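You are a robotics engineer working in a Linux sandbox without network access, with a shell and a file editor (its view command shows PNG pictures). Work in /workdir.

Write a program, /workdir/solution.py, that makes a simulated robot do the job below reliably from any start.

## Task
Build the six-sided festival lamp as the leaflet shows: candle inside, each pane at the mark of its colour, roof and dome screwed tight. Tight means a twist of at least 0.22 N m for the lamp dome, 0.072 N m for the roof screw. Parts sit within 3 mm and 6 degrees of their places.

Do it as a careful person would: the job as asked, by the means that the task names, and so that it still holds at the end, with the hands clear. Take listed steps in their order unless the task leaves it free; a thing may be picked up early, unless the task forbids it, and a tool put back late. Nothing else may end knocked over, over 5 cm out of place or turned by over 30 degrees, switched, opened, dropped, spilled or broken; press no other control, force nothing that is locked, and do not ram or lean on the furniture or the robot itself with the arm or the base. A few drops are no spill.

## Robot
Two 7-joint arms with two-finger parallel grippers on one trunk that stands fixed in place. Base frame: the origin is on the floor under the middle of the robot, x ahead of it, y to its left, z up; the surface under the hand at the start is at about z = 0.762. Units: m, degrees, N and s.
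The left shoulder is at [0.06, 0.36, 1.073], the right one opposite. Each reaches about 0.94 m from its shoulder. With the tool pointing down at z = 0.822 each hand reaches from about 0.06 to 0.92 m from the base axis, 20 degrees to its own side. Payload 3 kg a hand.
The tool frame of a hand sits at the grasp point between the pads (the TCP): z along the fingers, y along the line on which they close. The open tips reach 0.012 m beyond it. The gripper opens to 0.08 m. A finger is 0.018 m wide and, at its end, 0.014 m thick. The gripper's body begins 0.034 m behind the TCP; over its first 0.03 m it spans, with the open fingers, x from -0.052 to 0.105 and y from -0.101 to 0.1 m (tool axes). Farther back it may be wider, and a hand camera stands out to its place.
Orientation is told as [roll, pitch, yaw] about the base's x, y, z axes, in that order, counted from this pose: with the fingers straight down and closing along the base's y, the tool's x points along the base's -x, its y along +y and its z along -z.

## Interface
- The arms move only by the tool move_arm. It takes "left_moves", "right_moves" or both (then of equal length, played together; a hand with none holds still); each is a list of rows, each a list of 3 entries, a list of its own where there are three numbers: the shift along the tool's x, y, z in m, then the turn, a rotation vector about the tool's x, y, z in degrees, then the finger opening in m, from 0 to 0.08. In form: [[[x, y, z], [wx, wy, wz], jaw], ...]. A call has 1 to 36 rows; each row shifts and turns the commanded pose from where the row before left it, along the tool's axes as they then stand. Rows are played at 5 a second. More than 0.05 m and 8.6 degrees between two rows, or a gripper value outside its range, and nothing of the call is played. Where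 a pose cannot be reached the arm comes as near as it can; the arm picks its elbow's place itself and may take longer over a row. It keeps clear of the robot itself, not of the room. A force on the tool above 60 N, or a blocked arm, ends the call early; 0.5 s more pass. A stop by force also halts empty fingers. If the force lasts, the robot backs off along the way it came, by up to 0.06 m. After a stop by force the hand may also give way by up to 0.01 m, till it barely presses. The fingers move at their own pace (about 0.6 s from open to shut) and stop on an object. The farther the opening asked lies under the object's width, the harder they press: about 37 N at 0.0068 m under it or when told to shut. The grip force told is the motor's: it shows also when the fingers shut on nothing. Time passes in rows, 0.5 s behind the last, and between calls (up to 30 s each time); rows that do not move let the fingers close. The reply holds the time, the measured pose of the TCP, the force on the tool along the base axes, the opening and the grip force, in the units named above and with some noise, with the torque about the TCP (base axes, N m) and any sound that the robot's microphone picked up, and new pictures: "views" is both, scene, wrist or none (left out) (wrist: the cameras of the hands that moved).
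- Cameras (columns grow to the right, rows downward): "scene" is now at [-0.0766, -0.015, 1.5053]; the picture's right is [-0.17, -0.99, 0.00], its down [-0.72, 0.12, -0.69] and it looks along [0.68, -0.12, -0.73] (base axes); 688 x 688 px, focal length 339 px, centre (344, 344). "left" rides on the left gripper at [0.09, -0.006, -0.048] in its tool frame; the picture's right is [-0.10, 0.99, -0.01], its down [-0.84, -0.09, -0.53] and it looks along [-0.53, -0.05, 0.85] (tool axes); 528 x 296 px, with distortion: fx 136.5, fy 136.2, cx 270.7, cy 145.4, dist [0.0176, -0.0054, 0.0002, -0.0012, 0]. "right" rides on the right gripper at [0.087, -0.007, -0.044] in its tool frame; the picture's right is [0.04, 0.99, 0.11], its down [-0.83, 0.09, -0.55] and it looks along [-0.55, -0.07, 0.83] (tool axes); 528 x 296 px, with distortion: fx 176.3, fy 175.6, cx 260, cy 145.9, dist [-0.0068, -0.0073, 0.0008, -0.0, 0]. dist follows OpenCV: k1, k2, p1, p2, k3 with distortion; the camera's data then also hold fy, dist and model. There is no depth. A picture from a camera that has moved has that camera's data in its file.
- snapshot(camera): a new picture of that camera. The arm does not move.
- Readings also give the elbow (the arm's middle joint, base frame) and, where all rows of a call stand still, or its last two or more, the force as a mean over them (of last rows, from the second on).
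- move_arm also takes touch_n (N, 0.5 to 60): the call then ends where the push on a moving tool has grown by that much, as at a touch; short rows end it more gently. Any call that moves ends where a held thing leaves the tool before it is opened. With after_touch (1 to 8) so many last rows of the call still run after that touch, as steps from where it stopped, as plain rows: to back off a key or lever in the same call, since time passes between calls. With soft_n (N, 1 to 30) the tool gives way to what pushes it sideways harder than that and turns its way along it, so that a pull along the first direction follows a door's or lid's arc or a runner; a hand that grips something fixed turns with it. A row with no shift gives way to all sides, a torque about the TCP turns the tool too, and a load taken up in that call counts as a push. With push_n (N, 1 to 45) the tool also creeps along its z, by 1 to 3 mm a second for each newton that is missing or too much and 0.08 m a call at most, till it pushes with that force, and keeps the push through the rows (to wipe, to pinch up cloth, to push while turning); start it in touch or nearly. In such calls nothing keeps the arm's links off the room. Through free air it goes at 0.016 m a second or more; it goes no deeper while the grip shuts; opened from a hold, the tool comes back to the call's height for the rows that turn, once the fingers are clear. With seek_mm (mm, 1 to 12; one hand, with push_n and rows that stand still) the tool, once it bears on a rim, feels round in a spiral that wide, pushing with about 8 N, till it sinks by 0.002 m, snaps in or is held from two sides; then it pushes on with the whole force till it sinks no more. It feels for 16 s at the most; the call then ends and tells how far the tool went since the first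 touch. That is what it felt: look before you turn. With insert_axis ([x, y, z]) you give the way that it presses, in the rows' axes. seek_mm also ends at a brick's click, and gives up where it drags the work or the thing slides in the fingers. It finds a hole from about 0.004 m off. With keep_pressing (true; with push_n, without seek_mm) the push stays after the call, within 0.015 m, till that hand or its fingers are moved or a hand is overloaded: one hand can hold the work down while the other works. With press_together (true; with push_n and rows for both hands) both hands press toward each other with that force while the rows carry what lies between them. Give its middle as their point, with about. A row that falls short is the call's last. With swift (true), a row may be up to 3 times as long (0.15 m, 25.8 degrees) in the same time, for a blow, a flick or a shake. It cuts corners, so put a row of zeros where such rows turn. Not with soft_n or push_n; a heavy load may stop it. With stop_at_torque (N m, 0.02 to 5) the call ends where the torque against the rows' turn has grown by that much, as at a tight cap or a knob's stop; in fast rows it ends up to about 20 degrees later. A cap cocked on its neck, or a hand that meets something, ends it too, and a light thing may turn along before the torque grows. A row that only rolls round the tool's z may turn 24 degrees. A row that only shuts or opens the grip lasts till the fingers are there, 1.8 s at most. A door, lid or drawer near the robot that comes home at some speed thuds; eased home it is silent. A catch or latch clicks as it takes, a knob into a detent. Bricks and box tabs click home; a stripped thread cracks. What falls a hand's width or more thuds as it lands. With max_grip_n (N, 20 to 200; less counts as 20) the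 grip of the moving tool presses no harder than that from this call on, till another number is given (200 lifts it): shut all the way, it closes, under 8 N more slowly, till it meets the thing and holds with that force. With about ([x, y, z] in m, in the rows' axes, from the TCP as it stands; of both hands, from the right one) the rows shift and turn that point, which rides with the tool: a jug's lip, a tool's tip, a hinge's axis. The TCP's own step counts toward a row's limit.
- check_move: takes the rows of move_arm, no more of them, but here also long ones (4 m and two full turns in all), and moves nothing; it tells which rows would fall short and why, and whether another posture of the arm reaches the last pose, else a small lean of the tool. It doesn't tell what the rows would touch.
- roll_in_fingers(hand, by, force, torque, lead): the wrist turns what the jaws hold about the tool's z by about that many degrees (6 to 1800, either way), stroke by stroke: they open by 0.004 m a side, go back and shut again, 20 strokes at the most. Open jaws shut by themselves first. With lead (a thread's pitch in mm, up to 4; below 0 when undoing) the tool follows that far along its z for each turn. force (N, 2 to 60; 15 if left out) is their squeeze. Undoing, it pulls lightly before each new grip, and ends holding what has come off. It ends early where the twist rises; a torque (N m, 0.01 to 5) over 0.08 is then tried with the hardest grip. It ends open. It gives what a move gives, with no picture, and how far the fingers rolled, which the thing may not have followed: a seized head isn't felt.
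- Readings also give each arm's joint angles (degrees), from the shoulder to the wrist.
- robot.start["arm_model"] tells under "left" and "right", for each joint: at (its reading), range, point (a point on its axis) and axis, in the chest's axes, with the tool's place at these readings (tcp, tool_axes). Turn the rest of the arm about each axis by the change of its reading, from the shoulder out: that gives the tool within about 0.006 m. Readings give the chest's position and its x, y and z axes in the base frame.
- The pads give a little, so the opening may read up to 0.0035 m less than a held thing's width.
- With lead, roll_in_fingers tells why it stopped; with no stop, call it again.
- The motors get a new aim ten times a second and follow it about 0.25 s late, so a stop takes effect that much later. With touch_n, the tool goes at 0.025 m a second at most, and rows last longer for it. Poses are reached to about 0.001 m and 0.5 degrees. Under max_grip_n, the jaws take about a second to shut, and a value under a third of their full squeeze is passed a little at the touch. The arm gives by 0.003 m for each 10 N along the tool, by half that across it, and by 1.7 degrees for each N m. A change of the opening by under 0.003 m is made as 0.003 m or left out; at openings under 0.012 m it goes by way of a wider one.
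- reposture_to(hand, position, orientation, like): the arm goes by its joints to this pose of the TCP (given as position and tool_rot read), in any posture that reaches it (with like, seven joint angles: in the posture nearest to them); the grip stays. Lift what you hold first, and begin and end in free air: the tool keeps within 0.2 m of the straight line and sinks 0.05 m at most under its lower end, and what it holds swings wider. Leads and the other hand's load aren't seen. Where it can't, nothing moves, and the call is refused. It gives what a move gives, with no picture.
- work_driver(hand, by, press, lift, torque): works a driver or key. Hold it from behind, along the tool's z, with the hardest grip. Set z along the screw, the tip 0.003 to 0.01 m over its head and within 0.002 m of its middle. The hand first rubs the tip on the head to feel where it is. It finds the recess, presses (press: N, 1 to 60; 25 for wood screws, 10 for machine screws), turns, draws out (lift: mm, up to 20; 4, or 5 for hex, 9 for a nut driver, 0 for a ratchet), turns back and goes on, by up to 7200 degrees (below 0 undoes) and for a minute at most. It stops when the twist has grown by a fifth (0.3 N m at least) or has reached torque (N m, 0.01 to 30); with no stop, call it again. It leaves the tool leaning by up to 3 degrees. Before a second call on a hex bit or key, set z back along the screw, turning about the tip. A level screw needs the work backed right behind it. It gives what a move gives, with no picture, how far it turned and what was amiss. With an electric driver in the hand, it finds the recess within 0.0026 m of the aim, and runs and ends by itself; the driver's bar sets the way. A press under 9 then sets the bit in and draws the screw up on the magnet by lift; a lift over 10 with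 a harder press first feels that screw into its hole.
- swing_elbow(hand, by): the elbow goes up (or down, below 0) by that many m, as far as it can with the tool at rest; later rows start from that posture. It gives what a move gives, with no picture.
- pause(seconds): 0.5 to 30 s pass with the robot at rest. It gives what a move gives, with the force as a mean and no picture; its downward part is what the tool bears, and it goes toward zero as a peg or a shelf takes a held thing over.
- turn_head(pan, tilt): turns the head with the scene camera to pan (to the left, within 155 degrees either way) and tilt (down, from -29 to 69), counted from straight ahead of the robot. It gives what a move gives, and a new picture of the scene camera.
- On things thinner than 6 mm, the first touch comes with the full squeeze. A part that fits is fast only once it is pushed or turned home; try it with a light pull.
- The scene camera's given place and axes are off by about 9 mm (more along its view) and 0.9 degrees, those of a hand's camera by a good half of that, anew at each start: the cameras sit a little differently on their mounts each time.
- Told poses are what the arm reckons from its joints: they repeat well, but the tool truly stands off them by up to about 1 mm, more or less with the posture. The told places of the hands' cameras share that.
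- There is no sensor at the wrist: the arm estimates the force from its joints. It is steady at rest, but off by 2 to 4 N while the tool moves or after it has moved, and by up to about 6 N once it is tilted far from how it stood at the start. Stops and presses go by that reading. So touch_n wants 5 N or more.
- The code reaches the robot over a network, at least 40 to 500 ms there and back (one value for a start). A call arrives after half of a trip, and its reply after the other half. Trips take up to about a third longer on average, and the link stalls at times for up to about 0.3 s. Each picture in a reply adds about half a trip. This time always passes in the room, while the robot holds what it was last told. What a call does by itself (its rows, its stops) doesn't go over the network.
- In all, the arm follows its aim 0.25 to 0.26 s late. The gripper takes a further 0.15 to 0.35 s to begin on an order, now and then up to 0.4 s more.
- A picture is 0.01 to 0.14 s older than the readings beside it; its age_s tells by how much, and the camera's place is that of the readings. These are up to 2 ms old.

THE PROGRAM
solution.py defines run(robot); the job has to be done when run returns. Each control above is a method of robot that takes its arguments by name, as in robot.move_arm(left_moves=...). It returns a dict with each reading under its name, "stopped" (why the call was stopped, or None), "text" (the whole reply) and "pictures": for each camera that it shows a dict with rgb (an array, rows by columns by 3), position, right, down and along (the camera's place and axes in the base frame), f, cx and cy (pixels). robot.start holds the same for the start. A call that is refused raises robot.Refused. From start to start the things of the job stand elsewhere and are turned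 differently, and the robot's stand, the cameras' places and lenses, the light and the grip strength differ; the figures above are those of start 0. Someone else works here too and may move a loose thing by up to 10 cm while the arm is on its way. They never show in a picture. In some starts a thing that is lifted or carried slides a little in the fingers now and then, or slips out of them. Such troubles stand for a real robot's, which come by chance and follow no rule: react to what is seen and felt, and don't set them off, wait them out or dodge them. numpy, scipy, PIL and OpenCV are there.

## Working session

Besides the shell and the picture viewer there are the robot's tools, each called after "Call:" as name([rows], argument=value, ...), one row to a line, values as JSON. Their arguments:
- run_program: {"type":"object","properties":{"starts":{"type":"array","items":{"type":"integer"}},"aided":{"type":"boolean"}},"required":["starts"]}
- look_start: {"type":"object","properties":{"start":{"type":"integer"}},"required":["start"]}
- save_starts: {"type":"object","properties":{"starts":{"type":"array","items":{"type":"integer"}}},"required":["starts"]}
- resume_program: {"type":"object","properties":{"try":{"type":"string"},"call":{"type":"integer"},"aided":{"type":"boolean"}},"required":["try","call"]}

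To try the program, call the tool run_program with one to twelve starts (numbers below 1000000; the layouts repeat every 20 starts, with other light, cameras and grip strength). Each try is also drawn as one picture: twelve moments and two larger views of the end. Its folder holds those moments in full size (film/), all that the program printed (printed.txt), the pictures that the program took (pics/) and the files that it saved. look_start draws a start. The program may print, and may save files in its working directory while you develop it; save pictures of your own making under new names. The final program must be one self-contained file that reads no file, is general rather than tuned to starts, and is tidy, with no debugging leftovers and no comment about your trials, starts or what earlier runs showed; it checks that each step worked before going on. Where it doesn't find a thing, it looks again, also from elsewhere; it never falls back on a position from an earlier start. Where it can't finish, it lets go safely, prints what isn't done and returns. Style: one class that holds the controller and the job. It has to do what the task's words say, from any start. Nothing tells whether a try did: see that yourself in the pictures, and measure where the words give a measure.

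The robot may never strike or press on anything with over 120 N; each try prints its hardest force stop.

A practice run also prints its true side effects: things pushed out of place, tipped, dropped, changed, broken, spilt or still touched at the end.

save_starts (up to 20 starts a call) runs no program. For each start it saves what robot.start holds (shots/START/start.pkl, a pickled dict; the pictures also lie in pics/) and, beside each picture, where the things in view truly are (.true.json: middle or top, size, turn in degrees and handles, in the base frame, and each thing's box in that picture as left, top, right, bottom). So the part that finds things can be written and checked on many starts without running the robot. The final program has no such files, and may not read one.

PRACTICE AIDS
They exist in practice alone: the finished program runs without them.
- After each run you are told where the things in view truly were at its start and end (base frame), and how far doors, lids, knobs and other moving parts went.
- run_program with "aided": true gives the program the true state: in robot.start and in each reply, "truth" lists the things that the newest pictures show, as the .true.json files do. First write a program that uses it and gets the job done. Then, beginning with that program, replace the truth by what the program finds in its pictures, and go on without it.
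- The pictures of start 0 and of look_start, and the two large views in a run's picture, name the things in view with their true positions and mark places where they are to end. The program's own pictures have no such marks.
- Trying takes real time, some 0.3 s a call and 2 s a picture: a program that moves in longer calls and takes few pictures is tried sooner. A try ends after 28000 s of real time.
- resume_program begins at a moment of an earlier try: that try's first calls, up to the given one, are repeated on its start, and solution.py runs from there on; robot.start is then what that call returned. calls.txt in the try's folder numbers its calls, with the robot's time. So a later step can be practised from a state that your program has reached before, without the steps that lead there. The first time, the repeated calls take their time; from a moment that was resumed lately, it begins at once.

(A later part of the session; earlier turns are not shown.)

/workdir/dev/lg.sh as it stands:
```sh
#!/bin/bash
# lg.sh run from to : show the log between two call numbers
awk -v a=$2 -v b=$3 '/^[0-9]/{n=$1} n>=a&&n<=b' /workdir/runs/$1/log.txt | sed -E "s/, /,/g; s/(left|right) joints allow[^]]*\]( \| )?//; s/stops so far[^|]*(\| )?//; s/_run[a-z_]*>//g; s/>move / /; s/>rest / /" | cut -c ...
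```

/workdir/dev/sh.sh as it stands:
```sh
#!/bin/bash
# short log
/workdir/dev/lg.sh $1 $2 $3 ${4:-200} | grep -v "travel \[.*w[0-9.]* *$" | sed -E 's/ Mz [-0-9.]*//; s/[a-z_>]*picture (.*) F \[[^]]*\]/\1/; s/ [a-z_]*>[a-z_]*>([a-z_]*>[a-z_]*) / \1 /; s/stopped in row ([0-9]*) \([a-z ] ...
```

Call:
run_program(starts=[61,62,63,66,67,68,69,74,75,77,78,79])

```text
start 61: the program ran to its end; ended at 1077 s after 516 calls; force stops 0; side effects: none; picture: runs/048_start61/film.png
truly, at the start (base frame, m): blue mosaic pane middle [0.727, 0.238, 0.798], turned 178.0 degrees; yellow mosaic pane middle [0.52, 0.126, 0.798], turned 78.0 degrees; red mosaic pane middle [0.643, 0.123, 0.798], turned -3.0 degrees; blue mosaic pane middle [0.726, 0.118, 0.798], turned 146.0 degrees; yellow mosaic pane middle [0.561, 0.238, 0.798], turned 162.0 degrees; red mosaic pane middle [0.637, 0.239, 0.798], turned -91.0 degrees; battery candle middle [0.589, -0.2, 0.794], turned 171.0 degrees; lamp roof middle [0.56, -0.351, 0.764], turned -39.0 degrees; roof screw middle [0.508, -0.18, 0.761], turned -91.0 degrees; roof screw middle [0.508, -0.21, 0.761], turned -91.0 degrees; lamp dome middle [0.731, -0.244, 0.781], turned -8.0 degrees; electric cross screwdriver middle [0.714, -0.388, 0.905], turned -91.0 degrees; way bar (green end pushed in: it drives in; red: o middle [0.71, -0.388, 0.854], slid to 0.005 (shut -0.005, open 0.005); lamp frame middle [0.654, -0.052, 0.807], turned -91.0 degrees; electric cross screwdriver shaft middle [0.716, -0.387, 0.801], turned to 0.0 degrees (shut 0.0, open 360.0); lamp board middle [0.634, -0.051, 0.75], turned -91.0 degrees
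truly, at the end (base frame, m): blue mosaic pane middle [0.712, -0.053, 0.814], turned -90.0 degrees; yellow mosaic pane middle [0.626, -0.101, 0.814], turned 149.0 degrees; red mosaic pane middle [0.682, -0.102, 0.814], turned 29.0 degrees; blue mosaic pane middle [0.597, -0.051, 0.814], turned 89.0 degrees; yellow mosaic pane middle [0.684, -0.002, 0.814], turned 149.0 degrees; red mosaic pane middle [0.627, -0.002, 0.814], turned -151.0 degrees; battery candle middle [0.655, -0.051, 0.81], turned 141.0 degrees; lamp roof middle [0.655, -0.051, 0.88], turned -91.0 degrees; lamp dome middle [0.655, -0.051, 0.907], turned 45.0 degrees; electric cross screwdriver middle [0.718, -0.388, 0.905], turned -91.0 degrees; way bar (green end pushed in: it drives in; red: o middle [0.712, -0.388, 0.854], slid to 0.005 (shut -0.005, open 0.005)
truly, parts that move: way bar (green end pushed in: it drives in; red: o slides from -5 (shut) to 5 (open) mm: 5 at the start, 5 to 5 on the way, 5 at the end; electric cross screwdriver shaft turns from 0 (shut) to 360 (open) degrees: 0 at the start, -3689.3 to 0 on the way, -3689.3 at the end
[492] Trouble with tightening the dome: the dome isn't tight yet
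[516] The lamp is built.
[516] sim 1077s real 1472s

start 62: the program ran to its end; ended at 948 s after 412 calls; force stops 0; side effects: none; picture: runs/048_start62/film.png
truly, at the start (base frame, m): red mosaic pane middle [0.475, 0.093, 0.849], turned -5.0 degrees; blue mosaic pane middle [0.573, 0.205, 0.849], turned 170.0 degrees; yellow mosaic pane middle [0.421, 0.085, 0.849], turned 84.0 degrees; red mosaic pane middle [0.576, 0.077, 0.849], turned -172.0 degrees; blue mosaic pane middle [0.417, 0.215, 0.849], turned -153.0 degrees; yellow mosaic pane middle [0.488, 0.209, 0.849], turned 95.0 degrees; battery candle middle [0.389, -0.241, 0.845], turned -44.0 degrees; lamp roof middle [0.373, -0.348, 0.816], turned 41.0 degrees; roof screw middle [0.338, -0.199, 0.813], turned 125.0 degrees; roof screw middle [0.335, -0.229, 0.813], turned -96.0 degrees; lamp dome middle [0.53, -0.263, 0.832], turned 142.0 degrees; electric cross screwdriver middle [0.524, -0.425, 0.956], turned -96.0 degrees; way bar (green end pushed in: it drives in; red: o middle [0.519, -0.425, 0.906], slid to 0.005 (shut -0.005, open 0.005); tool block middle [0.525, -0.425, 0.832], turned -96.0 degrees; lamp frame middle [0.496, -0.085, 0.858], turned -96.0 degrees; lamp board middle [0.476, -0.083, 0.801], turned -96.0 degrees
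truly, at the end (base frame, m): red mosaic pane middle [0.554, -0.092, 0.865], turned 84.0 degrees; blue mosaic pane middle [0.531, -0.039, 0.865], turned -36.0 degrees; yellow mosaic pane middle [0.475, -0.033, 0.865], turned 24.0 degrees; red mosaic pane middle [0.441, -0.079, 0.865], turned -96.0 degrees; blue mosaic pane middle [0.464, -0.131, 0.865], turned -37.0 degrees; yellow mosaic pane middle [0.52, -0.138, 0.865], turned -156.0 degrees; battery candle middle [0.498, -0.086, 0.861], turned -43.0 degrees; lamp roof middle [0.498, -0.084, 0.932], turned 84.0 degrees; lamp dome middle [0.498, -0.084, 0.958], turned 128.0 degrees; electric cross screwdriver middle [0.527, -0.423, 0.956], turned -97.0 degrees; way bar (green end pushed in: it drives in; red: o middle [0.521, -0.423, 0.906], slid to 0.005 (shut -0.005, open 0.005); electric cross screwdriver shaft middle [0.525, -0.425, 0.852], turned to -3678.4 degrees (shut 0.0, open 360.0); tool block middle [0.525, -0.425, 0.832], turned -96.0 degrees
truly, parts that move: way bar (green end pushed in: it drives in; red: o slides from -5 (shut) to 5 (open) mm: 5 at the start, 5 to 5 on the way, 5 at the end; electric cross screwdriver shaft turns from 0 (shut) to 360 (open) degrees: 0 at the start, -3678.4 to 0 on the way, -3678.4 at the end
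[412] The lamp is built.
[412] sim 948s real 1283s

start 63: the program ran to its end; ended at 1006 s after 423 calls; force stops 0; side effects: none; picture: runs/048_start63/film.png
truly, at the start (base frame, m): yellow mosaic pane middle [0.555, 0.1, 0.858], turned 19.0 degrees; red mosaic pane middle [0.647, 0.232, 0.858], turned -101.0 degrees; blue mosaic pane middle [0.592, 0.21, 0.858], turned -105.0 degrees; yellow mosaic pane middle [0.49, 0.22, 0.858], turned -174.0 degrees; red mosaic pane middle [0.68, 0.102, 0.858], turned 5.0 degrees; blue mosaic pane middle [0.486, 0.101, 0.858], turned 151.0 degrees; battery candle middle [0.536, -0.209, 0.854], turned -28.0 degrees; lamp roof middle [0.509, -0.346, 0.824], turned -123.0 degrees; roof screw middle [0.456, -0.2, 0.821], turned 82.0 degrees; roof screw middle [0.457, -0.23, 0.821], turned -89.0 degrees; lamp dome middle [0.692, -0.236, 0.841], turned -151.0 degrees; electric cross screwdriver middle [0.668, -0.402, 0.965], turned -89.0 degrees; way bar (green end pushed in: it drives in; red: o middle [0.664, -0.402, 0.914], slid to 0.005 (shut -0.005, open 0.005); electric cross screwdriver shaft middle [0.669, -0.401, 0.861], turned to -0.0 degrees (shut 0.0, open 360.0); tool block middle [0.67, -0.401, 0.841], turned -89.0 degrees; lamp frame middle [0.599, -0.068, 0.867], turned -89.0 degrees
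truly, at the end (base frame, m): yellow mosaic pane middle [0.656, -0.065, 0.874], turned 91.0 degrees; red mosaic pane middle [0.626, -0.017, 0.874], turned -29.0 degrees; blue mosaic pane middle [0.57, -0.017, 0.874], turned -149.0 degrees; yellow mosaic pane middle [0.543, -0.068, 0.874], turned 91.0 degrees; red mosaic pane middle [0.572, -0.118, 0.874], turned 151.0 degrees; blue mosaic pane middle [0.628, -0.117, 0.874], turned -149.0 degrees; battery candle middle [0.599, -0.067, 0.87], turned -28.0 degrees; lamp roof middle [0.599, -0.066, 0.94], turned -89.0 degrees; lamp dome middle [0.599, -0.066, 0.967], turned -134.0 degrees; electric cross screwdriver middle [0.673, -0.398, 0.964], turned -90.0 degrees; way bar (green end pushed in: it drives in; red: o middle [0.666, -0.399, 0.914], slid to 0.005 (shut -0.005, open 0.005); tool block middle [0.67, -0.401, 0.841], turned -89.0 degrees
truly, parts that move: way bar (green end pushed in: it drives in; red: o slides from -5 (shut) to 5 (open) mm: 5 at the start, 5 to 5 on the way, 5 at the end; electric cross screwdriver shaft turns from 0 (shut) to 360 (open) degrees: -0 at the start, -3710.9 to -0 on the way, -3710.9 at the end
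[423] The lamp is built.
[423] sim 1006s real 1369s

start 66: the program ran to its end; ended at 1093 s after 472 calls; force stops 0; side effects: none; picture: runs/048_start66/film.png
truly, at the start (base frame, m): blue mosaic pane middle [0.692, 0.124, 0.802], turned 74.0 degrees; red mosaic pane middle [0.622, 0.13, 0.802], turned 172.0 degrees; yellow mosaic pane middle [0.527, 0.014, 0.802], turned -10.0 degrees; blue mosaic pane middle [0.607, 0.013, 0.802], turned -12.0 degrees; red mosaic pane middle [0.686, 0.004, 0.802], turned 170.0 degrees; yellow mosaic pane middle [0.543, 0.136, 0.802], turned 12.0 degrees; battery candle middle [0.54, -0.289, 0.798], turned -174.0 degrees; lamp roof middle [0.516, -0.487, 0.769], turned 172.0 degrees; lamp dome middle [0.714, -0.321, 0.785], turned -99.0 degrees; electric cross screwdriver middle [0.679, -0.455, 0.909], turned -94.0 degrees; way bar (green end pushed in: it drives in; red: o middle [0.675, -0.456, 0.858], slid to 0.005 (shut -0.005, open 0.005); lamp frame middle [0.63, -0.153, 0.811], turned -92.0 degrees; lamp board middle [0.61, -0.16, 0.754], turned -93.0 degrees; electric cross screwdriver shaft middle [0.681, -0.458, 0.805], turned to 0.1 degrees (shut 0.0, open 360.0); tool block middle [0.681, -0.458, 0.785], turned -93.0 degrees
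truly, at the end (base frame, m): blue mosaic pane middle [0.572, -0.143, 0.818], turned -98.0 degrees; red mosaic pane middle [0.665, -0.106, 0.818], turned -38.0 degrees; yellow mosaic pane middle [0.65, -0.204, 0.818], turned 22.0 degrees; blue mosaic pane middle [0.686, -0.158, 0.818], turned 82.0 degrees; red mosaic pane middle [0.594, -0.196, 0.818], turned -38.0 degrees; yellow mosaic pane middle [0.608, -0.098, 0.818], turned -158.0 degrees; battery candle middle [0.629, -0.15, 0.814], turned 147.0 degrees; lamp roof middle [0.629, -0.151, 0.885], turned 82.0 degrees; lamp dome middle [0.629, -0.151, 0.911], turned -143.0 degrees; electric cross screwdriver middle [0.679, -0.455, 0.909], turned -94.0 degrees; way bar (green end pushed in: it drives in; red: o middle [0.675, -0.456, 0.858], slid to 0.005 (shut -0.005, open 0.005); electric cross screwdriver shaft middle [0.681, -0.458, 0.805], turned to -3650.8 degrees (shut 0.0, open 360.0); tool block middle [0.681, -0.458, 0.785], turned -93.0 degrees
truly, parts that move: way bar (green end pushed in: it drives in; red: o slides from -5 (shut) to 5 (open) mm: 5 at the start, 5 to 5 on the way, 5 at the end; electric cross screwdriver shaft turns from 0 (shut) to 360 (open) degrees: 0.1 at the start, -3650.8 to 0.1 on the way, -3650.8 at the end
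[139] Trouble with pane 3: the red pane catches 12 mm down its grooves
[152] Trouble with pane 3: the red pane catches 12 mm down its grooves
[164] Trouble with pane 3: the red pane catches 12 mm down its grooves
[472] The lamp is built.
[472] sim 1093s real 1505s

start 67: the program ran to its end; ended at 1046 s after 420 calls; force stops 0; side effects: none; picture: runs/048_start67/film.png
truly, at the start (base frame, m): yellow mosaic pane middle [0.557, 0.105, 0.863], turned -161.0 degrees; red mosaic pane middle [0.465, -0.013, 0.863], turned 157.0 degrees; blue mosaic pane middle [0.66, 0.103, 0.863], turned 84.0 degrees; yellow mosaic pane middle [0.562, -0.011, 0.863], turned 4.0 degrees; red mosaic pane middle [0.456, 0.087, 0.863], turned 92.0 degrees; blue mosaic pane middle [0.625, -0.003, 0.863], turned -93.0 degrees; battery candle middle [0.482, -0.341, 0.859], turned 1.0 degrees; lamp roof middle [0.452, -0.489, 0.829], turned -127.0 degrees; roof screw middle [0.393, -0.309, 0.817], turned 101.0 degrees; roof screw middle [0.442, -0.337, 0.817], turned -129.0 degrees; lamp dome middle [0.642, -0.401, 0.846], turned 117.0 degrees; electric cross screwdriver middle [0.628, -0.523, 0.97], turned -91.0 degrees; way bar (green end pushed in: it drives in; red: o middle [0.622, -0.522, 0.919], slid to 0.005 (shut -0.005, open 0.005); electric cross screwdriver shaft middle [0.627, -0.521, 0.866], turned to 0.0 degrees (shut 0.0, open 360.0); tool block middle [0.627, -0.521, 0.846], turned -91.0 degrees; lamp frame middle [0.57, -0.185, 0.872], turned -91.0 degrees
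truly, at the end (base frame, m): yellow mosaic pane middle [0.514, -0.182, 0.879], turned 88.0 degrees; red mosaic pane middle [0.601, -0.135, 0.879], turned -32.0 degrees; blue mosaic pane middle [0.545, -0.133, 0.879], turned -152.0 degrees; yellow mosaic pane middle [0.628, -0.186, 0.879], turned 88.0 degrees; red mosaic pane middle [0.541, -0.233, 0.879], turned 148.0 degrees; blue mosaic pane middle [0.597, -0.235, 0.879], turned 28.0 degrees; battery candle middle [0.57, -0.184, 0.875], turned -30.0 degrees; lamp roof middle [0.572, -0.184, 0.945], turned -92.0 degrees; lamp dome middle [0.572, -0.184, 0.972], turned -137.0 degrees; electric cross screwdriver middle [0.625, -0.518, 0.97], turned -92.0 degrees; tool block middle [0.627, -0.521, 0.846], turned -91.0 degrees
truly, parts that move: way bar (green end pushed in: it drives in; red: o slides from -5 (shut) to 5 (open) mm: 5 at the start, 5 to 5 on the way, 5 at the end; electric cross screwdriver shaft turns from 0 (shut) to 360 (open) degrees: 0 at the start, -3662.1 to 0 on the way, -3662.1 at the end
[172] Trouble with pane 5: the fingers missed the blue pane
[420] The lamp is built.
[420] sim 1046s real 1341s

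start 68: the program ran to its end; ended at 730 s after 330 calls; force stops 0; side effects: none; picture: runs/048_start68/film.png
truly, at the start (base frame, m): red mosaic pane middle [0.52, 0.175, 0.853], turned -28.0 degrees; blue mosaic pane middle [0.437, 0.056, 0.853], turned -30.0 degrees; yellow mosaic pane middle [0.608, 0.049, 0.853], turned -28.0 degrees; red mosaic pane middle [0.423, 0.18, 0.853], turned -99.0 degrees; blue mosaic pane middle [0.507, 0.046, 0.853], turned 20.0 degrees; yellow mosaic pane middle [0.607, 0.146, 0.853], turned -98.0 degrees; battery candle middle [0.422, -0.297, 0.849], turned 73.0 degrees; lamp roof middle [0.425, -0.411, 0.82], turned 78.0 degrees; roof screw middle [0.362, -0.23, 0.808], turned -109.0 degrees; lamp dome middle [0.622, -0.319, 0.836], turned 25.0 degrees; electric cross screwdriver middle [0.574, -0.461, 0.96], turned -94.0 degrees; way bar (green end pushed in: it drives in; red: o middle [0.568, -0.46, 0.91], slid to 0.005 (shut -0.005, open 0.005); electric cross screwdriver shaft middle [0.573, -0.46, 0.856], turned to 0.0 degrees (shut 0.0, open 360.0); tool block middle [0.573, -0.461, 0.836], turned -94.0 degrees; lamp frame middle [0.534, -0.122, 0.862], turned -94.0 degrees; lamp board middle [0.514, -0.12, 0.805], turned -94.0 degrees
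truly, at the end (base frame, m): red mosaic pane middle [0.591, -0.127, 0.869], turned -94.0 degrees; blue mosaic pane middle [0.502, -0.169, 0.869], turned -34.0 degrees; yellow mosaic pane middle [0.558, -0.174, 0.869], turned 25.0 degrees; red mosaic pane middle [0.477, -0.118, 0.869], turned -94.0 degrees; blue mosaic pane middle [0.566, -0.075, 0.869], turned 146.0 degrees; yellow mosaic pane middle [0.51, -0.07, 0.869], turned -155.0 degrees; battery candle middle [0.534, -0.123, 0.865], turned 72.0 degrees; lamp roof middle [0.534, -0.122, 0.936], turned 86.0 degrees; lamp dome middle [0.622, -0.319, 0.836], turned 25.0 degrees; electric cross screwdriver middle [0.574, -0.462, 0.96], turned -94.0 degrees; way bar (green end pushed in: it drives in; red: o middle [0.568, -0.461, 0.91], slid to 0.005 (shut -0.005, open 0.005); electric cross screwdriver shaft middle [0.573, -0.461, 0.856], turned to 0.0 degrees (shut 0.0, open 360.0); tool block middle [0.573, -0.461, 0.836], turned -94.0 degrees
truly, parts that move: way bar (green end pushed in: it drives in; red: o slides from -5 (shut) to 5 (open) mm: 5 at the start, 5 to 5 on the way, 5 at the end; electric cross screwdriver shaft turns from 0 (shut) to 360 (open) degrees: 0 at the start, 0 to 0 on the way, 0 at the end
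[322] Trouble with starting screw 1: there is no room for the right hand at the screw
[323] Trouble with starting screw 1: there is no room for the right hand at the screw
[324] Trouble with starting screw 1: there is no room for the right hand at the screw
[325] Trouble with starting screw 1: there is no room for the right hand at the screw
[326] Trouble with starting screw 1: there is no room for the right hand at the screw
[327] Trouble with starting screw 1: there is no room for the right hand at the screw
[328] Trouble with starting screw 1: there is no room for the right hand at the screw
[329] Trouble with starting screw 1: there is no room for the right hand at the screw
[330] Not done: starting screw 1, starting screw 2, tightening screw 1, tightening screw 2, putting the screwdriver back, the dome, tightening the dome, checking the dome
[330] sim 730s real 734s

start 69: the program ran to its end; ended at 1085 s after 429 calls; force stops 0; side effects: none; picture: runs/048_start69/film.png
truly, at the start (base frame, m): yellow mosaic pane middle [0.63, 0.082, 0.806], turned -7.0 degrees; blue mosaic pane middle [0.462, 0.099, 0.806], turned 25.0 degrees; red mosaic pane middle [0.527, -0.006, 0.806], turned 93.0 degrees; yellow mosaic pane middle [0.632, -0.036, 0.806], turned 30.0 degrees; blue mosaic pane middle [0.552, 0.091, 0.806], turned -17.0 degrees; red mosaic pane middle [0.452, -0.021, 0.806], turned -29.0 degrees; battery candle middle [0.442, -0.338, 0.802], turned 87.0 degrees; lamp roof middle [0.409, -0.509, 0.772], turned 144.0 degrees; roof screw middle [0.392, -0.317, 0.769], turned 101.0 degrees; lamp dome middle [0.567, -0.414, 0.789], turned -165.0 degrees; electric cross screwdriver middle [0.583, -0.539, 0.913], turned -95.0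 degrees; way bar (green end pushed in: it drives in; red: o middle [0.579, -0.538, 0.862], slid to 0.005 (shut -0.005, open 0.005); lamp frame middle [0.548, -0.199, 0.815], turned -95.0 degrees; tool block middle [0.585, -0.538, 0.789], turned -95.0 degrees; lamp board middle [0.528, -0.198, 0.758], turned -95.0 degrees; festival lamp leaflet middle [0.859, -0.223, 0.876], turned -106.0 degrees
truly, at the end (base frame, m): yellow mosaic pane middle [0.605, -0.204, 0.822], turned 85.0 degrees; blue mosaic pane middle [0.581, -0.153, 0.822], turned -35.0 degrees; red mosaic pane middle [0.524, -0.147, 0.822], turned 25.0 degrees; yellow mosaic pane middle [0.492, -0.195, 0.822], turned -95.0 degrees; blue mosaic pane middle [0.515, -0.245, 0.822], turned 145.0 degrees; red mosaic pane middle [0.572, -0.251, 0.822], turned 25.0 degrees; battery candle middle [0.549, -0.2, 0.818], turned 87.0 degrees; lamp roof middle [0.548, -0.2, 0.888], turned 85.0 degrees; lamp dome middle [0.548, -0.2, 0.915], turned -80.0 degrees; electric cross screwdriver middle [0.583, -0.536, 0.913], turned -95.0 degrees; electric cross screwdriver shaft middle [0.585, -0.538, 0.809], turned to -3685.1 degrees (shut 0.0, open 360.0); tool block middle [0.585, -0.538, 0.789], turned -95.0 degrees
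truly, parts that move: way bar (green end pushed in: it drives in; red: o slides from -5 (shut) to 5 (open) mm: 5 at the start, 5 to 5 on the way, 5 at the end; electric cross screwdriver shaft turns from 0 (shut) to 360 (open) degrees: -0 at the start, -3685.1 to -0 on the way, -3685.1 at the end
[429] The lamp is built.
[429] sim 1085s real 1415s

start 74: the program ran to its end; ended at 1036 s after 423 calls; force stops 0; side effects: none; picture: runs/048_start74/film.png
truly, at the start (base frame, m): red mosaic pane middle [0.57, 0.097, 0.842], turned 170.0 degrees; blue mosaic pane middle [0.574, 0.217, 0.842], turned 17.0 degrees; yellow mosaic pane middle [0.494, 0.098, 0.842], turned -1.0 degrees; red mosaic pane middle [0.39, 0.103, 0.842], turned 15.0 degrees; blue mosaic pane middle [0.484, 0.22, 0.842], turned 167.0 degrees; yellow mosaic pane middle [0.404, 0.225, 0.842], turned 168.0 degrees; battery candle middle [0.402, -0.202, 0.838], turned 104.0 degrees; lamp roof middle [0.375, -0.369, 0.808], turned 145.0 degrees; roof screw middle [0.345, -0.196, 0.805], turned 113.0 degrees; roof screw middle [0.344, -0.226, 0.805], turned 66.0 degrees; lamp dome middle [0.532, -0.291, 0.825], turned 41.0 degrees; electric cross screwdriver middle [0.547, -0.408, 0.949], turned -92.0 degrees; way bar (green end pushed in: it drives in; red: o middle [0.542, -0.408, 0.898], slid to 0.005 (shut -0.005, open 0.005); tool block middle [0.548, -0.408, 0.825], turned -92.0 degrees; lamp frame middle [0.494, -0.071, 0.851], turned -92.0 degrees; lamp board middle [0.474, -0.07, 0.794], turned -92.0 degrees
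truly, at the end (base frame, m): red mosaic pane middle [0.438, -0.069, 0.858], turned 88.0 degrees; blue mosaic pane middle [0.466, -0.118, 0.858], turned 148.0 degrees; yellow mosaic pane middle [0.521, -0.12, 0.858], turned -152.0 degrees; red mosaic pane middle [0.553, -0.073, 0.858], turned 88.0 degrees; blue mosaic pane middle [0.525, -0.021, 0.858], turned -32.0 degrees; yellow mosaic pane middle [0.468, -0.019, 0.858], turned -152.0 degrees; battery candle middle [0.496, -0.07, 0.854], turned 103.0 degrees; lamp roof middle [0.495, -0.069, 0.924], turned 88.0 degrees; lamp dome middle [0.495, -0.069, 0.951], turned 133.0 degrees; electric cross screwdriver middle [0.546, -0.411, 0.949], turned -92.0 degrees; way bar (green end pushed in: it drives in; red: o middle [0.542, -0.409, 0.898], slid to 0.005 (shut -0.005, open 0.005); tool block middle [0.548, -0.408, 0.825], turned -92.0 degrees
truly, parts that move: way bar (green end pushed in: it drives in; red: o slides from -5 (shut) to 5 (open) mm: 5 at the start, 5 to 5 on the way, 5 at the end; electric cross screwdriver shaft turns from 0 (shut) to 360 (open) degrees: 0 at the start, -3626.7 to 0 on the way, -3626.7 at the end
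[423] The lamp is built.
[423] sim 1036s real 1350s

start 75: the program ran to its end; ended at 1273 s after 575 calls; force stops 0; side effects: none; picture: runs/048_start75/film.png
truly, at the start (base frame, m): blue mosaic pane middle [0.518, 0.327, 0.777], turned -163.0 degrees; red mosaic pane middle [0.421, 0.196, 0.777], turned -86.0 degrees; yellow mosaic pane middle [0.35, 0.189, 0.777], turned -147.0 degrees; blue mosaic pane middle [0.354, 0.308, 0.777], turned 173.0 degrees; red mosaic pane middle [0.501, 0.212, 0.777], turned 151.0 degrees; yellow mosaic pane middle [0.428, 0.318, 0.777], turned 167.0 degrees; battery candle middle [0.422, -0.117, 0.773], turned 170.0 degrees; lamp roof middle [0.376, -0.301, 0.743], turned 64.0 degrees; roof screw middle [0.33, -0.096, 0.74], turned 63.0 degrees; roof screw middle [0.348, -0.142, 0.74], turned -84.0 degrees; lamp dome middle [0.576, -0.162, 0.76], turned 55.0 degrees; electric cross screwdriver middle [0.574, -0.296, 0.884], turned -84.0 degrees; way bar (green end pushed in: it drives in; red: o middle [0.569, -0.297, 0.833], slid to 0.005 (shut -0.005, open 0.005); festival lamp leaflet middle [0.743, 0.153, 0.844], turned -83.0 degrees; electric cross screwdriver shaft middle [0.574, -0.296, 0.78], turned to -0.0 degrees (shut 0.0, open 360.0); tool block middle [0.575, -0.296, 0.76], turned -84.0 degrees
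truly, at the end (base frame, m): blue mosaic pane middle [0.534, 0.037, 0.793], turned -85.0 degrees; red mosaic pane middle [0.501, 0.084, 0.793], turned -24.0 degrees; yellow mosaic pane middle [0.445, 0.078, 0.793], turned -144.0 degrees; blue mosaic pane middle [0.421, 0.025, 0.793], turned 96.0 degrees; red mosaic pane middle [0.454, -0.021, 0.793], turned 156.0 degrees; yellow mosaic pane middle [0.511, -0.015, 0.793], turned -144.0 degrees; battery candle middle [0.477, 0.031, 0.789], turned 142.0 degrees; lamp roof middle [0.478, 0.031, 0.859], turned 96.0 degrees; lamp dome middle [0.478, 0.031, 0.886], turned -8.0 degrees
truly, parts that move: way bar (green end pushed in: it drives in; red: o slides from -5 (shut) to 5 (open) mm: 5 at the start, 5 to 5 on the way, 5 at the end; electric cross screwdriver shaft turns from 0 (shut) to 360 (open) degrees: -0 at the start, -3729.7 to -0 on the way, -3729.7 at the end
[346] Trouble with the roof: the roof doesn't go into its place
[408] Trouble with starting screw 2: the screw isn't where it was seen
[522] Trouble with the dome: the dome isn't where it was seen
[575] The lamp is built.
[575] sim 1272s real 1659s

start 77: the program ran to its end; ended at 1130 s after 472 calls; force stops 0; side effects: none; picture: runs/048_start77/film.png
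truly, at the start (base frame, m): yellow mosaic pane middle [0.494, 0.114, 0.797], turned -90.0 degrees; red mosaic pane middle [0.563, 0.225, 0.797], turned 105.0 degrees; blue mosaic pane middle [0.505, 0.235, 0.797], turned -171.0 degrees; yellow mosaic pane middle [0.658, 0.23, 0.797], turned -168.0 degrees; red mosaic pane middle [0.677, 0.107, 0.8], turned -90.0 degrees; blue mosaic pane middle [0.584, 0.114, 0.797], turned -90.0 degrees; battery candle middle [0.547, -0.223, 0.793], turned -54.0 degrees; lamp roof middle [0.49, -0.361, 0.763], turned -62.0 degrees; roof screw middle [0.438, -0.185, 0.751], turned 124.0 degrees; roof screw middle [0.434, -0.211, 0.751], turned 119.0 degrees; lamp dome middle [0.699, -0.254, 0.78], turned -68.0 degrees; electric cross screwdriver middle [0.617, -0.376, 0.904], turned -125.0 degrees; way bar (green end pushed in: it drives in; red: o middle [0.614, -0.374, 0.853], slid to 0.005 (shut -0.005, open 0.005); electric cross screwdriver shaft middle [0.619, -0.377, 0.8], turned to -0.0 degrees (shut 0.0, open 360.0); tool block middle [0.62, -0.376, 0.78], turned -99.0 degrees; lamp frame middle [0.597, -0.054, 0.806], turned -94.0 degrees
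truly, at the end (base frame, m): yellow mosaic pane middle [0.655, -0.058, 0.813], turned -94.0 degrees; red mosaic pane middle [0.567, -0.101, 0.813], turned 145.0 degrees; blue mosaic pane middle [0.573, -0.002, 0.813], turned 25.0 degrees; yellow mosaic pane middle [0.541, -0.049, 0.813], turned 86.0 degrees; red mosaic pane middle [0.63, -0.006, 0.813], turned -34.0 degrees; blue mosaic pane middle [0.623, -0.105, 0.813], turned -154.0 degrees; battery candle middle [0.598, -0.053, 0.809], turned -85.0 degrees; lamp roof middle [0.598, -0.052, 0.879], turned -95.0 degrees; lamp dome middle [0.598, -0.052, 0.906], turned 10.0 degrees; electric cross screwdriver middle [0.62, -0.375, 0.904], turned -124.0 degrees
truly, parts that move: way bar (green end pushed in: it drives in; red: o slides from -5 (shut) to 5 (open) mm: 5 at the start, 5 to 5 on the way, 5 at the end; electric cross screwdriver shaft turns from 0 (shut) to 360 (open) degrees: -0 at the start, -3677.1 to -0 on the way, -3677.1 at the end
[254] Trouble with the roof: the right arm was stopped: stopped in row 5 (right hand): the held thing left the tool; the commanded pose is now the measured one
[256] Trouble with the roof: the roof slipped out of the fingers
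[472] The lamp is built.
[472] sim 1130s real 1330s

start 78: the program ran to its end; ended at 1267 s after 553 calls; force stops 0; side effects: none; picture: runs/048_start78/film.png
truly, at the start (base frame, m): yellow mosaic pane middle [0.656, 0.266, 0.817], turned 34.0 degrees; red mosaic pane middle [0.462, 0.123, 0.817], turned 108.0 degrees; blue mosaic pane middle [0.55, 0.258, 0.817], turned 88.0 degrees; yellow mosaic pane middle [0.638, 0.152, 0.817], turned 100.0 degrees; red mosaic pane middle [0.566, 0.145, 0.817], turned -172.0 degrees; blue mosaic pane middle [0.491, 0.264, 0.817], turned -98.0 degrees; battery candle middle [0.497, -0.191, 0.813], turned 19.0 degrees; lamp roof middle [0.476, -0.303, 0.783], turned 87.0 degrees; roof screw middle [0.423, -0.142, 0.771], turned 57.0 degrees; lamp dome middle [0.66, -0.197, 0.8], turned 46.0 degrees; electric cross screwdriver middle [0.653, -0.324, 0.924], turned -90.0 degrees; way bar (green end pushed in: it drives in; red: o middle [0.647, -0.325, 0.873], slid to 0.005 (shut -0.005, open 0.005); electric cross screwdriver shaft middle [0.651, -0.326, 0.82], turned to 0.1 degrees (shut 0.0, open 360.0); lamp frame middle [0.587, -0.015, 0.826], turned -89.0 degrees; tool block middle [0.651, -0.326, 0.8], turned -90.0 degrees; lamp board middle [0.567, -0.024, 0.769], turned -90.0 degrees
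truly, at the end (base frame, m): yellow mosaic pane middle [0.529, -0.018, 0.833], turned -88.0 degrees; red mosaic pane middle [0.559, -0.067, 0.833], turned 151.0 degrees; blue mosaic pane middle [0.556, 0.032, 0.833], turned 31.0 degrees; yellow mosaic pane middle [0.644, -0.014, 0.833], turned 92.0 degrees; red mosaic pane middle [0.613, 0.034, 0.833], turned -28.0 degrees; blue mosaic pane middle [0.617, -0.065, 0.833], turned 31.0 degrees; battery candle middle [0.586, -0.017, 0.829], turned 19.0 degrees; lamp roof middle [0.586, -0.017, 0.899], turned 92.0 degrees; roof screw middle [0.588, -0.082, 0.893], turned 134.0 degrees; roof screw middle [0.585, 0.05, 0.892], turned 43.0 degrees; lamp dome middle [0.66, -0.197, 0.8], turned 46.0 degrees; electric cross screwdriver middle [0.653, -0.324, 0.924], turned -90.0 degrees
truly, parts that move: way bar (green end pushed in: it drives in; red: o slides from -5 (shut) to 5 (open) mm: 5 at the start, 5 to 5 on the way, 5 at the end; electric cross screwdriver shaft turns from 0 (shut) to 360 (open) degrees: 0.1 at the start, 0.1 to 0.1 on the way, 0.1 at the end
[313] Trouble with starting screw 2: the screw isn't where it was seen
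[358] Trouble with starting screw 2: the screw slipped out of the fingers
[388] Trouble with starting screw 2: the screw is nowhere to be seen
[430] Trouble with starting screw 2: the screw is nowhere to be seen
[460] Trouble with starting screw 2: the screw is nowhere to be seen
[490] Trouble with starting screw 2: the screw is nowhere to be seen
[520] Trouble with starting screw 2: the screw is nowhere to be seen
[550] Trouble with starting screw 2: the screw is nowhere to be seen
[553] Not done: starting screw 2, tightening screw 1, tightening screw 2, putting the screwdriver back, the dome, tightening the dome, checking the dome
[553] sim 1267s real 1091s

start 79: the program ran to its end; ended at 931 s after 411 calls; force stops 0; side effects: none; picture: runs/048_start79/film.png
truly, at the start (base frame, m): red mosaic pane middle [0.466, 0.237, 0.81], turned -144.0 degrees; blue mosaic pane middle [0.659, 0.139, 0.81], turned 161.0 degrees; yellow mosaic pane middle [0.48, 0.118, 0.81], turned 177.0 degrees; red mosaic pane middle [0.627, 0.268, 0.81], turned 144.0 degrees; blue mosaic pane middle [0.545, 0.127, 0.81], turned -178.0 degrees; yellow mosaic pane middle [0.574, 0.238, 0.81], turned 92.0 degrees; battery candle middle [0.562, -0.228, 0.806], turned -133.0 degrees; lamp roof middle [0.548, -0.357, 0.776], turned -36.0 degrees; roof screw middle [0.48, -0.184, 0.773], turned -83.0 degrees; roof screw middle [0.484, -0.214, 0.773], turned -54.0 degrees; lamp dome middle [0.708, -0.254, 0.793], turned 35.0 degrees; electric cross screwdriver middle [0.712, -0.364, 0.917], turned -83.0 degrees; way bar (green end pushed in: it drives in; red: o middle [0.707, -0.364, 0.866], slid to 0.005 (shut -0.005, open 0.005); lamp frame middle [0.609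, -0.038, 0.819], turned -83.0 degrees; electric cross screwdriver shaft middle [0.712, -0.363, 0.813], turned to -0.0 degrees (shut 0.0, open 360.0); lamp board middle [0.589, -0.04, 0.762], turned -83.0 degrees
truly, at the end (base frame, m): red mosaic pane middle [0.667, -0.03, 0.826], turned -83.0 degrees; blue mosaic pane middle [0.587, -0.089, 0.826], turned 156.0 degrees; yellow mosaic pane middle [0.576, 0.01, 0.826], turned 36.0 degrees; red mosaic pane middle [0.553, -0.043, 0.826], turned 96.0 degrees; blue mosaic pane middle [0.632, 0.016, 0.826], turned -24.0 degrees; yellow mosaic pane middle [0.645, -0.082, 0.826], turned 36.0 degrees; battery candle middle [0.61, -0.037, 0.822], turned -162.0 degrees; lamp roof middle [0.61, -0.036, 0.892], turned -84.0 degrees; lamp dome middle [0.61, -0.036, 0.919], turned 141.0 degrees; electric cross screwdriver middle [0.715, -0.363, 0.917], turned -83.0 degrees
truly, parts that move: way bar (green end pushed in: it drives in; red: o slides from -5 (shut) to 5 (open) mm: 5 at the start, 5 to 5 on the way, 5 at the end; electric cross screwdriver shaft turns from 0 (shut) to 360 (open) degrees: -0 at the start, -3679.8 to -0 on the way, -3679.8 at the end
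[411] The lamp is built.
[411] sim 931s real 1248s
```

```bash
cd /workdir; dev/sh.sh 048_start78 296 360 150 | grep -v "^[0-9]* t[0-9]* r \[" | cut -c1-170
```

```text
    search screw HELD True [0.46,0.43] [0.0,-0.1,22.3,179.9,0.0,-45.0] 
    search roof  True [0.9,0.78] [586.8,-16.0,881.0,-0.1,0.0,1.4] 
298 t568 r bring>settle [585.2,49.7,917.3] [-0.1,0.0,76.1] F [-0.6,1.0,3.0] w7.5  
299 t570 r lift>lift [585.0,50.5,908.8] [-0.1,0.0,76.2] F [0.2,-0.5,1.9] w7.8  r7 TOUCH
300 t572 r let_go>grip [584.9,50.5,908.8] [-0.1,0.0,76.2] F [-0.1,-0.9,1.9] w14.8  
301 t572 r lift>lift [585.0,50.2,933.2] [-0.1,0.0,76.2] F [0.5,-0.1,1.1] w14.8  
303 t576 r start_screw>settle [585.0,49.9,906.2] [0.0,0.1,45.1] F [-0.6,-0.7,2.6] w14.8  
304 t604 r start_screw [585.2,50.9,905.0] [0.1,0.6,44.3] F [1.1,-0.7,0.9] w15.1  fingers rolled: 360.0 | strokes: 4
305 t605 r start_screw>grip [585.2,50.9,905.0] [0.2,0.6,44.3] F [1.1,-0.6,0.8] w8.1  
306 t607 r start_screw>lift>lift [585.2,50.9,905.0] [0.2,0.6,44.3] F [0.6,-1.2,0.9] w8.1  r6 TOUCH
307 t608 r start_screw>let_go>grip [585.3,50.9,905.1] [0.2,0.6,44.3] F [1.1,-0.7,0.9] w15.1  
308 t609 r lift>lift [585.3,50.5,929.9] [0.2,0.6,44.3] F [-0.5,1.5,0.9] w15.1  
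=== 11 starting screw 2 (call 308)
    search screw  False [0.04,0.38] [423.6,-142.5,764.6,0.0,-0.0,97.3] 
!!! Trouble with starting screw 2: the screw isn't where it was seen
    search screw  True [0.52,0.6] [460.2,-75.3,767.4,74.1,-0.0,-58.1] 
    search screw  True [0.61,0.5] [459.3,-76.2,767.4,74.1,0.0,-52.4] 
331 t658 r take>settle [445.2,-87.7,814.9] [0.3,-0.3,37.7] F [-1.1,0.2,1.1] w19.1  
332 t658 r take>settle [445.6,-86.5,814.8] [0.3,-0.3,37.6] F [-1.0,-0.1,0.7] w19.1  
333 t659 r take>settle [445.2,-87.7,815.1] [0.3,-0.3,37.6] F [-0.5,0.6,0.6] w19.1  
334 t660 r take>settle [444.0,-87.6,815.7] [0.3,-0.3,37.6] F [-0.3,0.6,0.2] w19.1  
335 t666 r take_fallen>take [445.6,-86.7,777.5] [-0.2,-0.2,37.6] F [-0.4,0.1,0.4] w19.1  r23 TOUC
336 t667 r lift>lift [445.9,-86.6,778.5] [-0.2,-0.3,37.6] F [-0.9,-0.1,0.5] w19.1  
337 t668 r take>grip [445.8,-86.7,778.4] [-0.2,-0.3,37.6] F [-0.9,0.0,0.4] w7.5  
338 t670 r lift>lift [446.0,-86.1,852.8] [-0.2,-0.3,37.6] F [0.3,-1.0,-0.5] w7.5  
    search screw HELD False [0.41,0.39] [-18.1,-0.0,11.2,-106.0,-0.0,-90.0] 
    search roof  True [0.81,0.72] [586.3,-16.6,880.5,-0.1,0.0,1.4] 
345 t686 r bring>settle [584.3,-86.8,915.1] [-0.2,73.8,-128.6] F [-1.4,0.5,4.0] w7.2  
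346 t688 r lift>lift [584.1,-86.5,912.7] [0.0,73.7,-128.3] F [0.0,-0.1,4.6] w7.2  r5 TOUCH
347 t689 r lift>lift [584.4,-86.8,915.6] [0.0,73.7,-128.4] F [-0.5,-0.3,3.7] w7.2  
348 t690 r bring>settle [585.2,-87.2,915.3] [-1.1,74.1,-129.9] F [-0.2,-0.6,4.3] w7.2  
349 t691 r lift>lift [585.1,-86.7,912.9] [-1.0,74.1,-129.8] F [-1.2,-0.4,4.8] w7.2  r4 TOUCH
350 t692 r lift>lift [584.9,-87.0,915.0] [-1.0,74.1,-129.9] F [-1.2,-0.2,4.3] w7.2  
351 t693 r bring>settle [585.1,-86.0,915.8] [0.1,73.7,-128.3] F [-0.8,-0.5,4.2] w7.2  
352 t695 r lift>lift [584.9,-85.8,912.8] [0.0,73.7,-128.4] F [-0.9,-0.1,4.9] w7.2  r5 TOUCH
353 t696 r lift>lift [585.0,-86.0,915.0] [0.0,73.7,-128.4] F [-1.0,0.1,4.3] w7.2  
354 t697 r bring>settle [584.7,-86.9,915.9] [0.0,73.7,-128.4] F [-1.1,0.2,3.4] w7.2  
355 t698 r bring>settle [583.8,-86.7,914.9] [0.0,73.7,-128.4] F [-1.1,0.7,3.6] w7.2  
356 t698 r bring>settle [584.1,-85.5,916.0] [0.0,73.7,-128.4] F [-1.6,0.5,3.3] w7.2  
357 t699 r bring>settle [583.9,-86.6,915.0] [0.0,73.7,-128.4] F [-1.4,0.5,3.4] w7.2  
358 t701 r lift>lift [583.2,-85.5,911.3] [-0.1,73.9,-128.3] F [0.0,-0.7,4.3] w0.0  r5 the held t
!!! Trouble with starting screw 2: the screw slipped out of the fingers
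```

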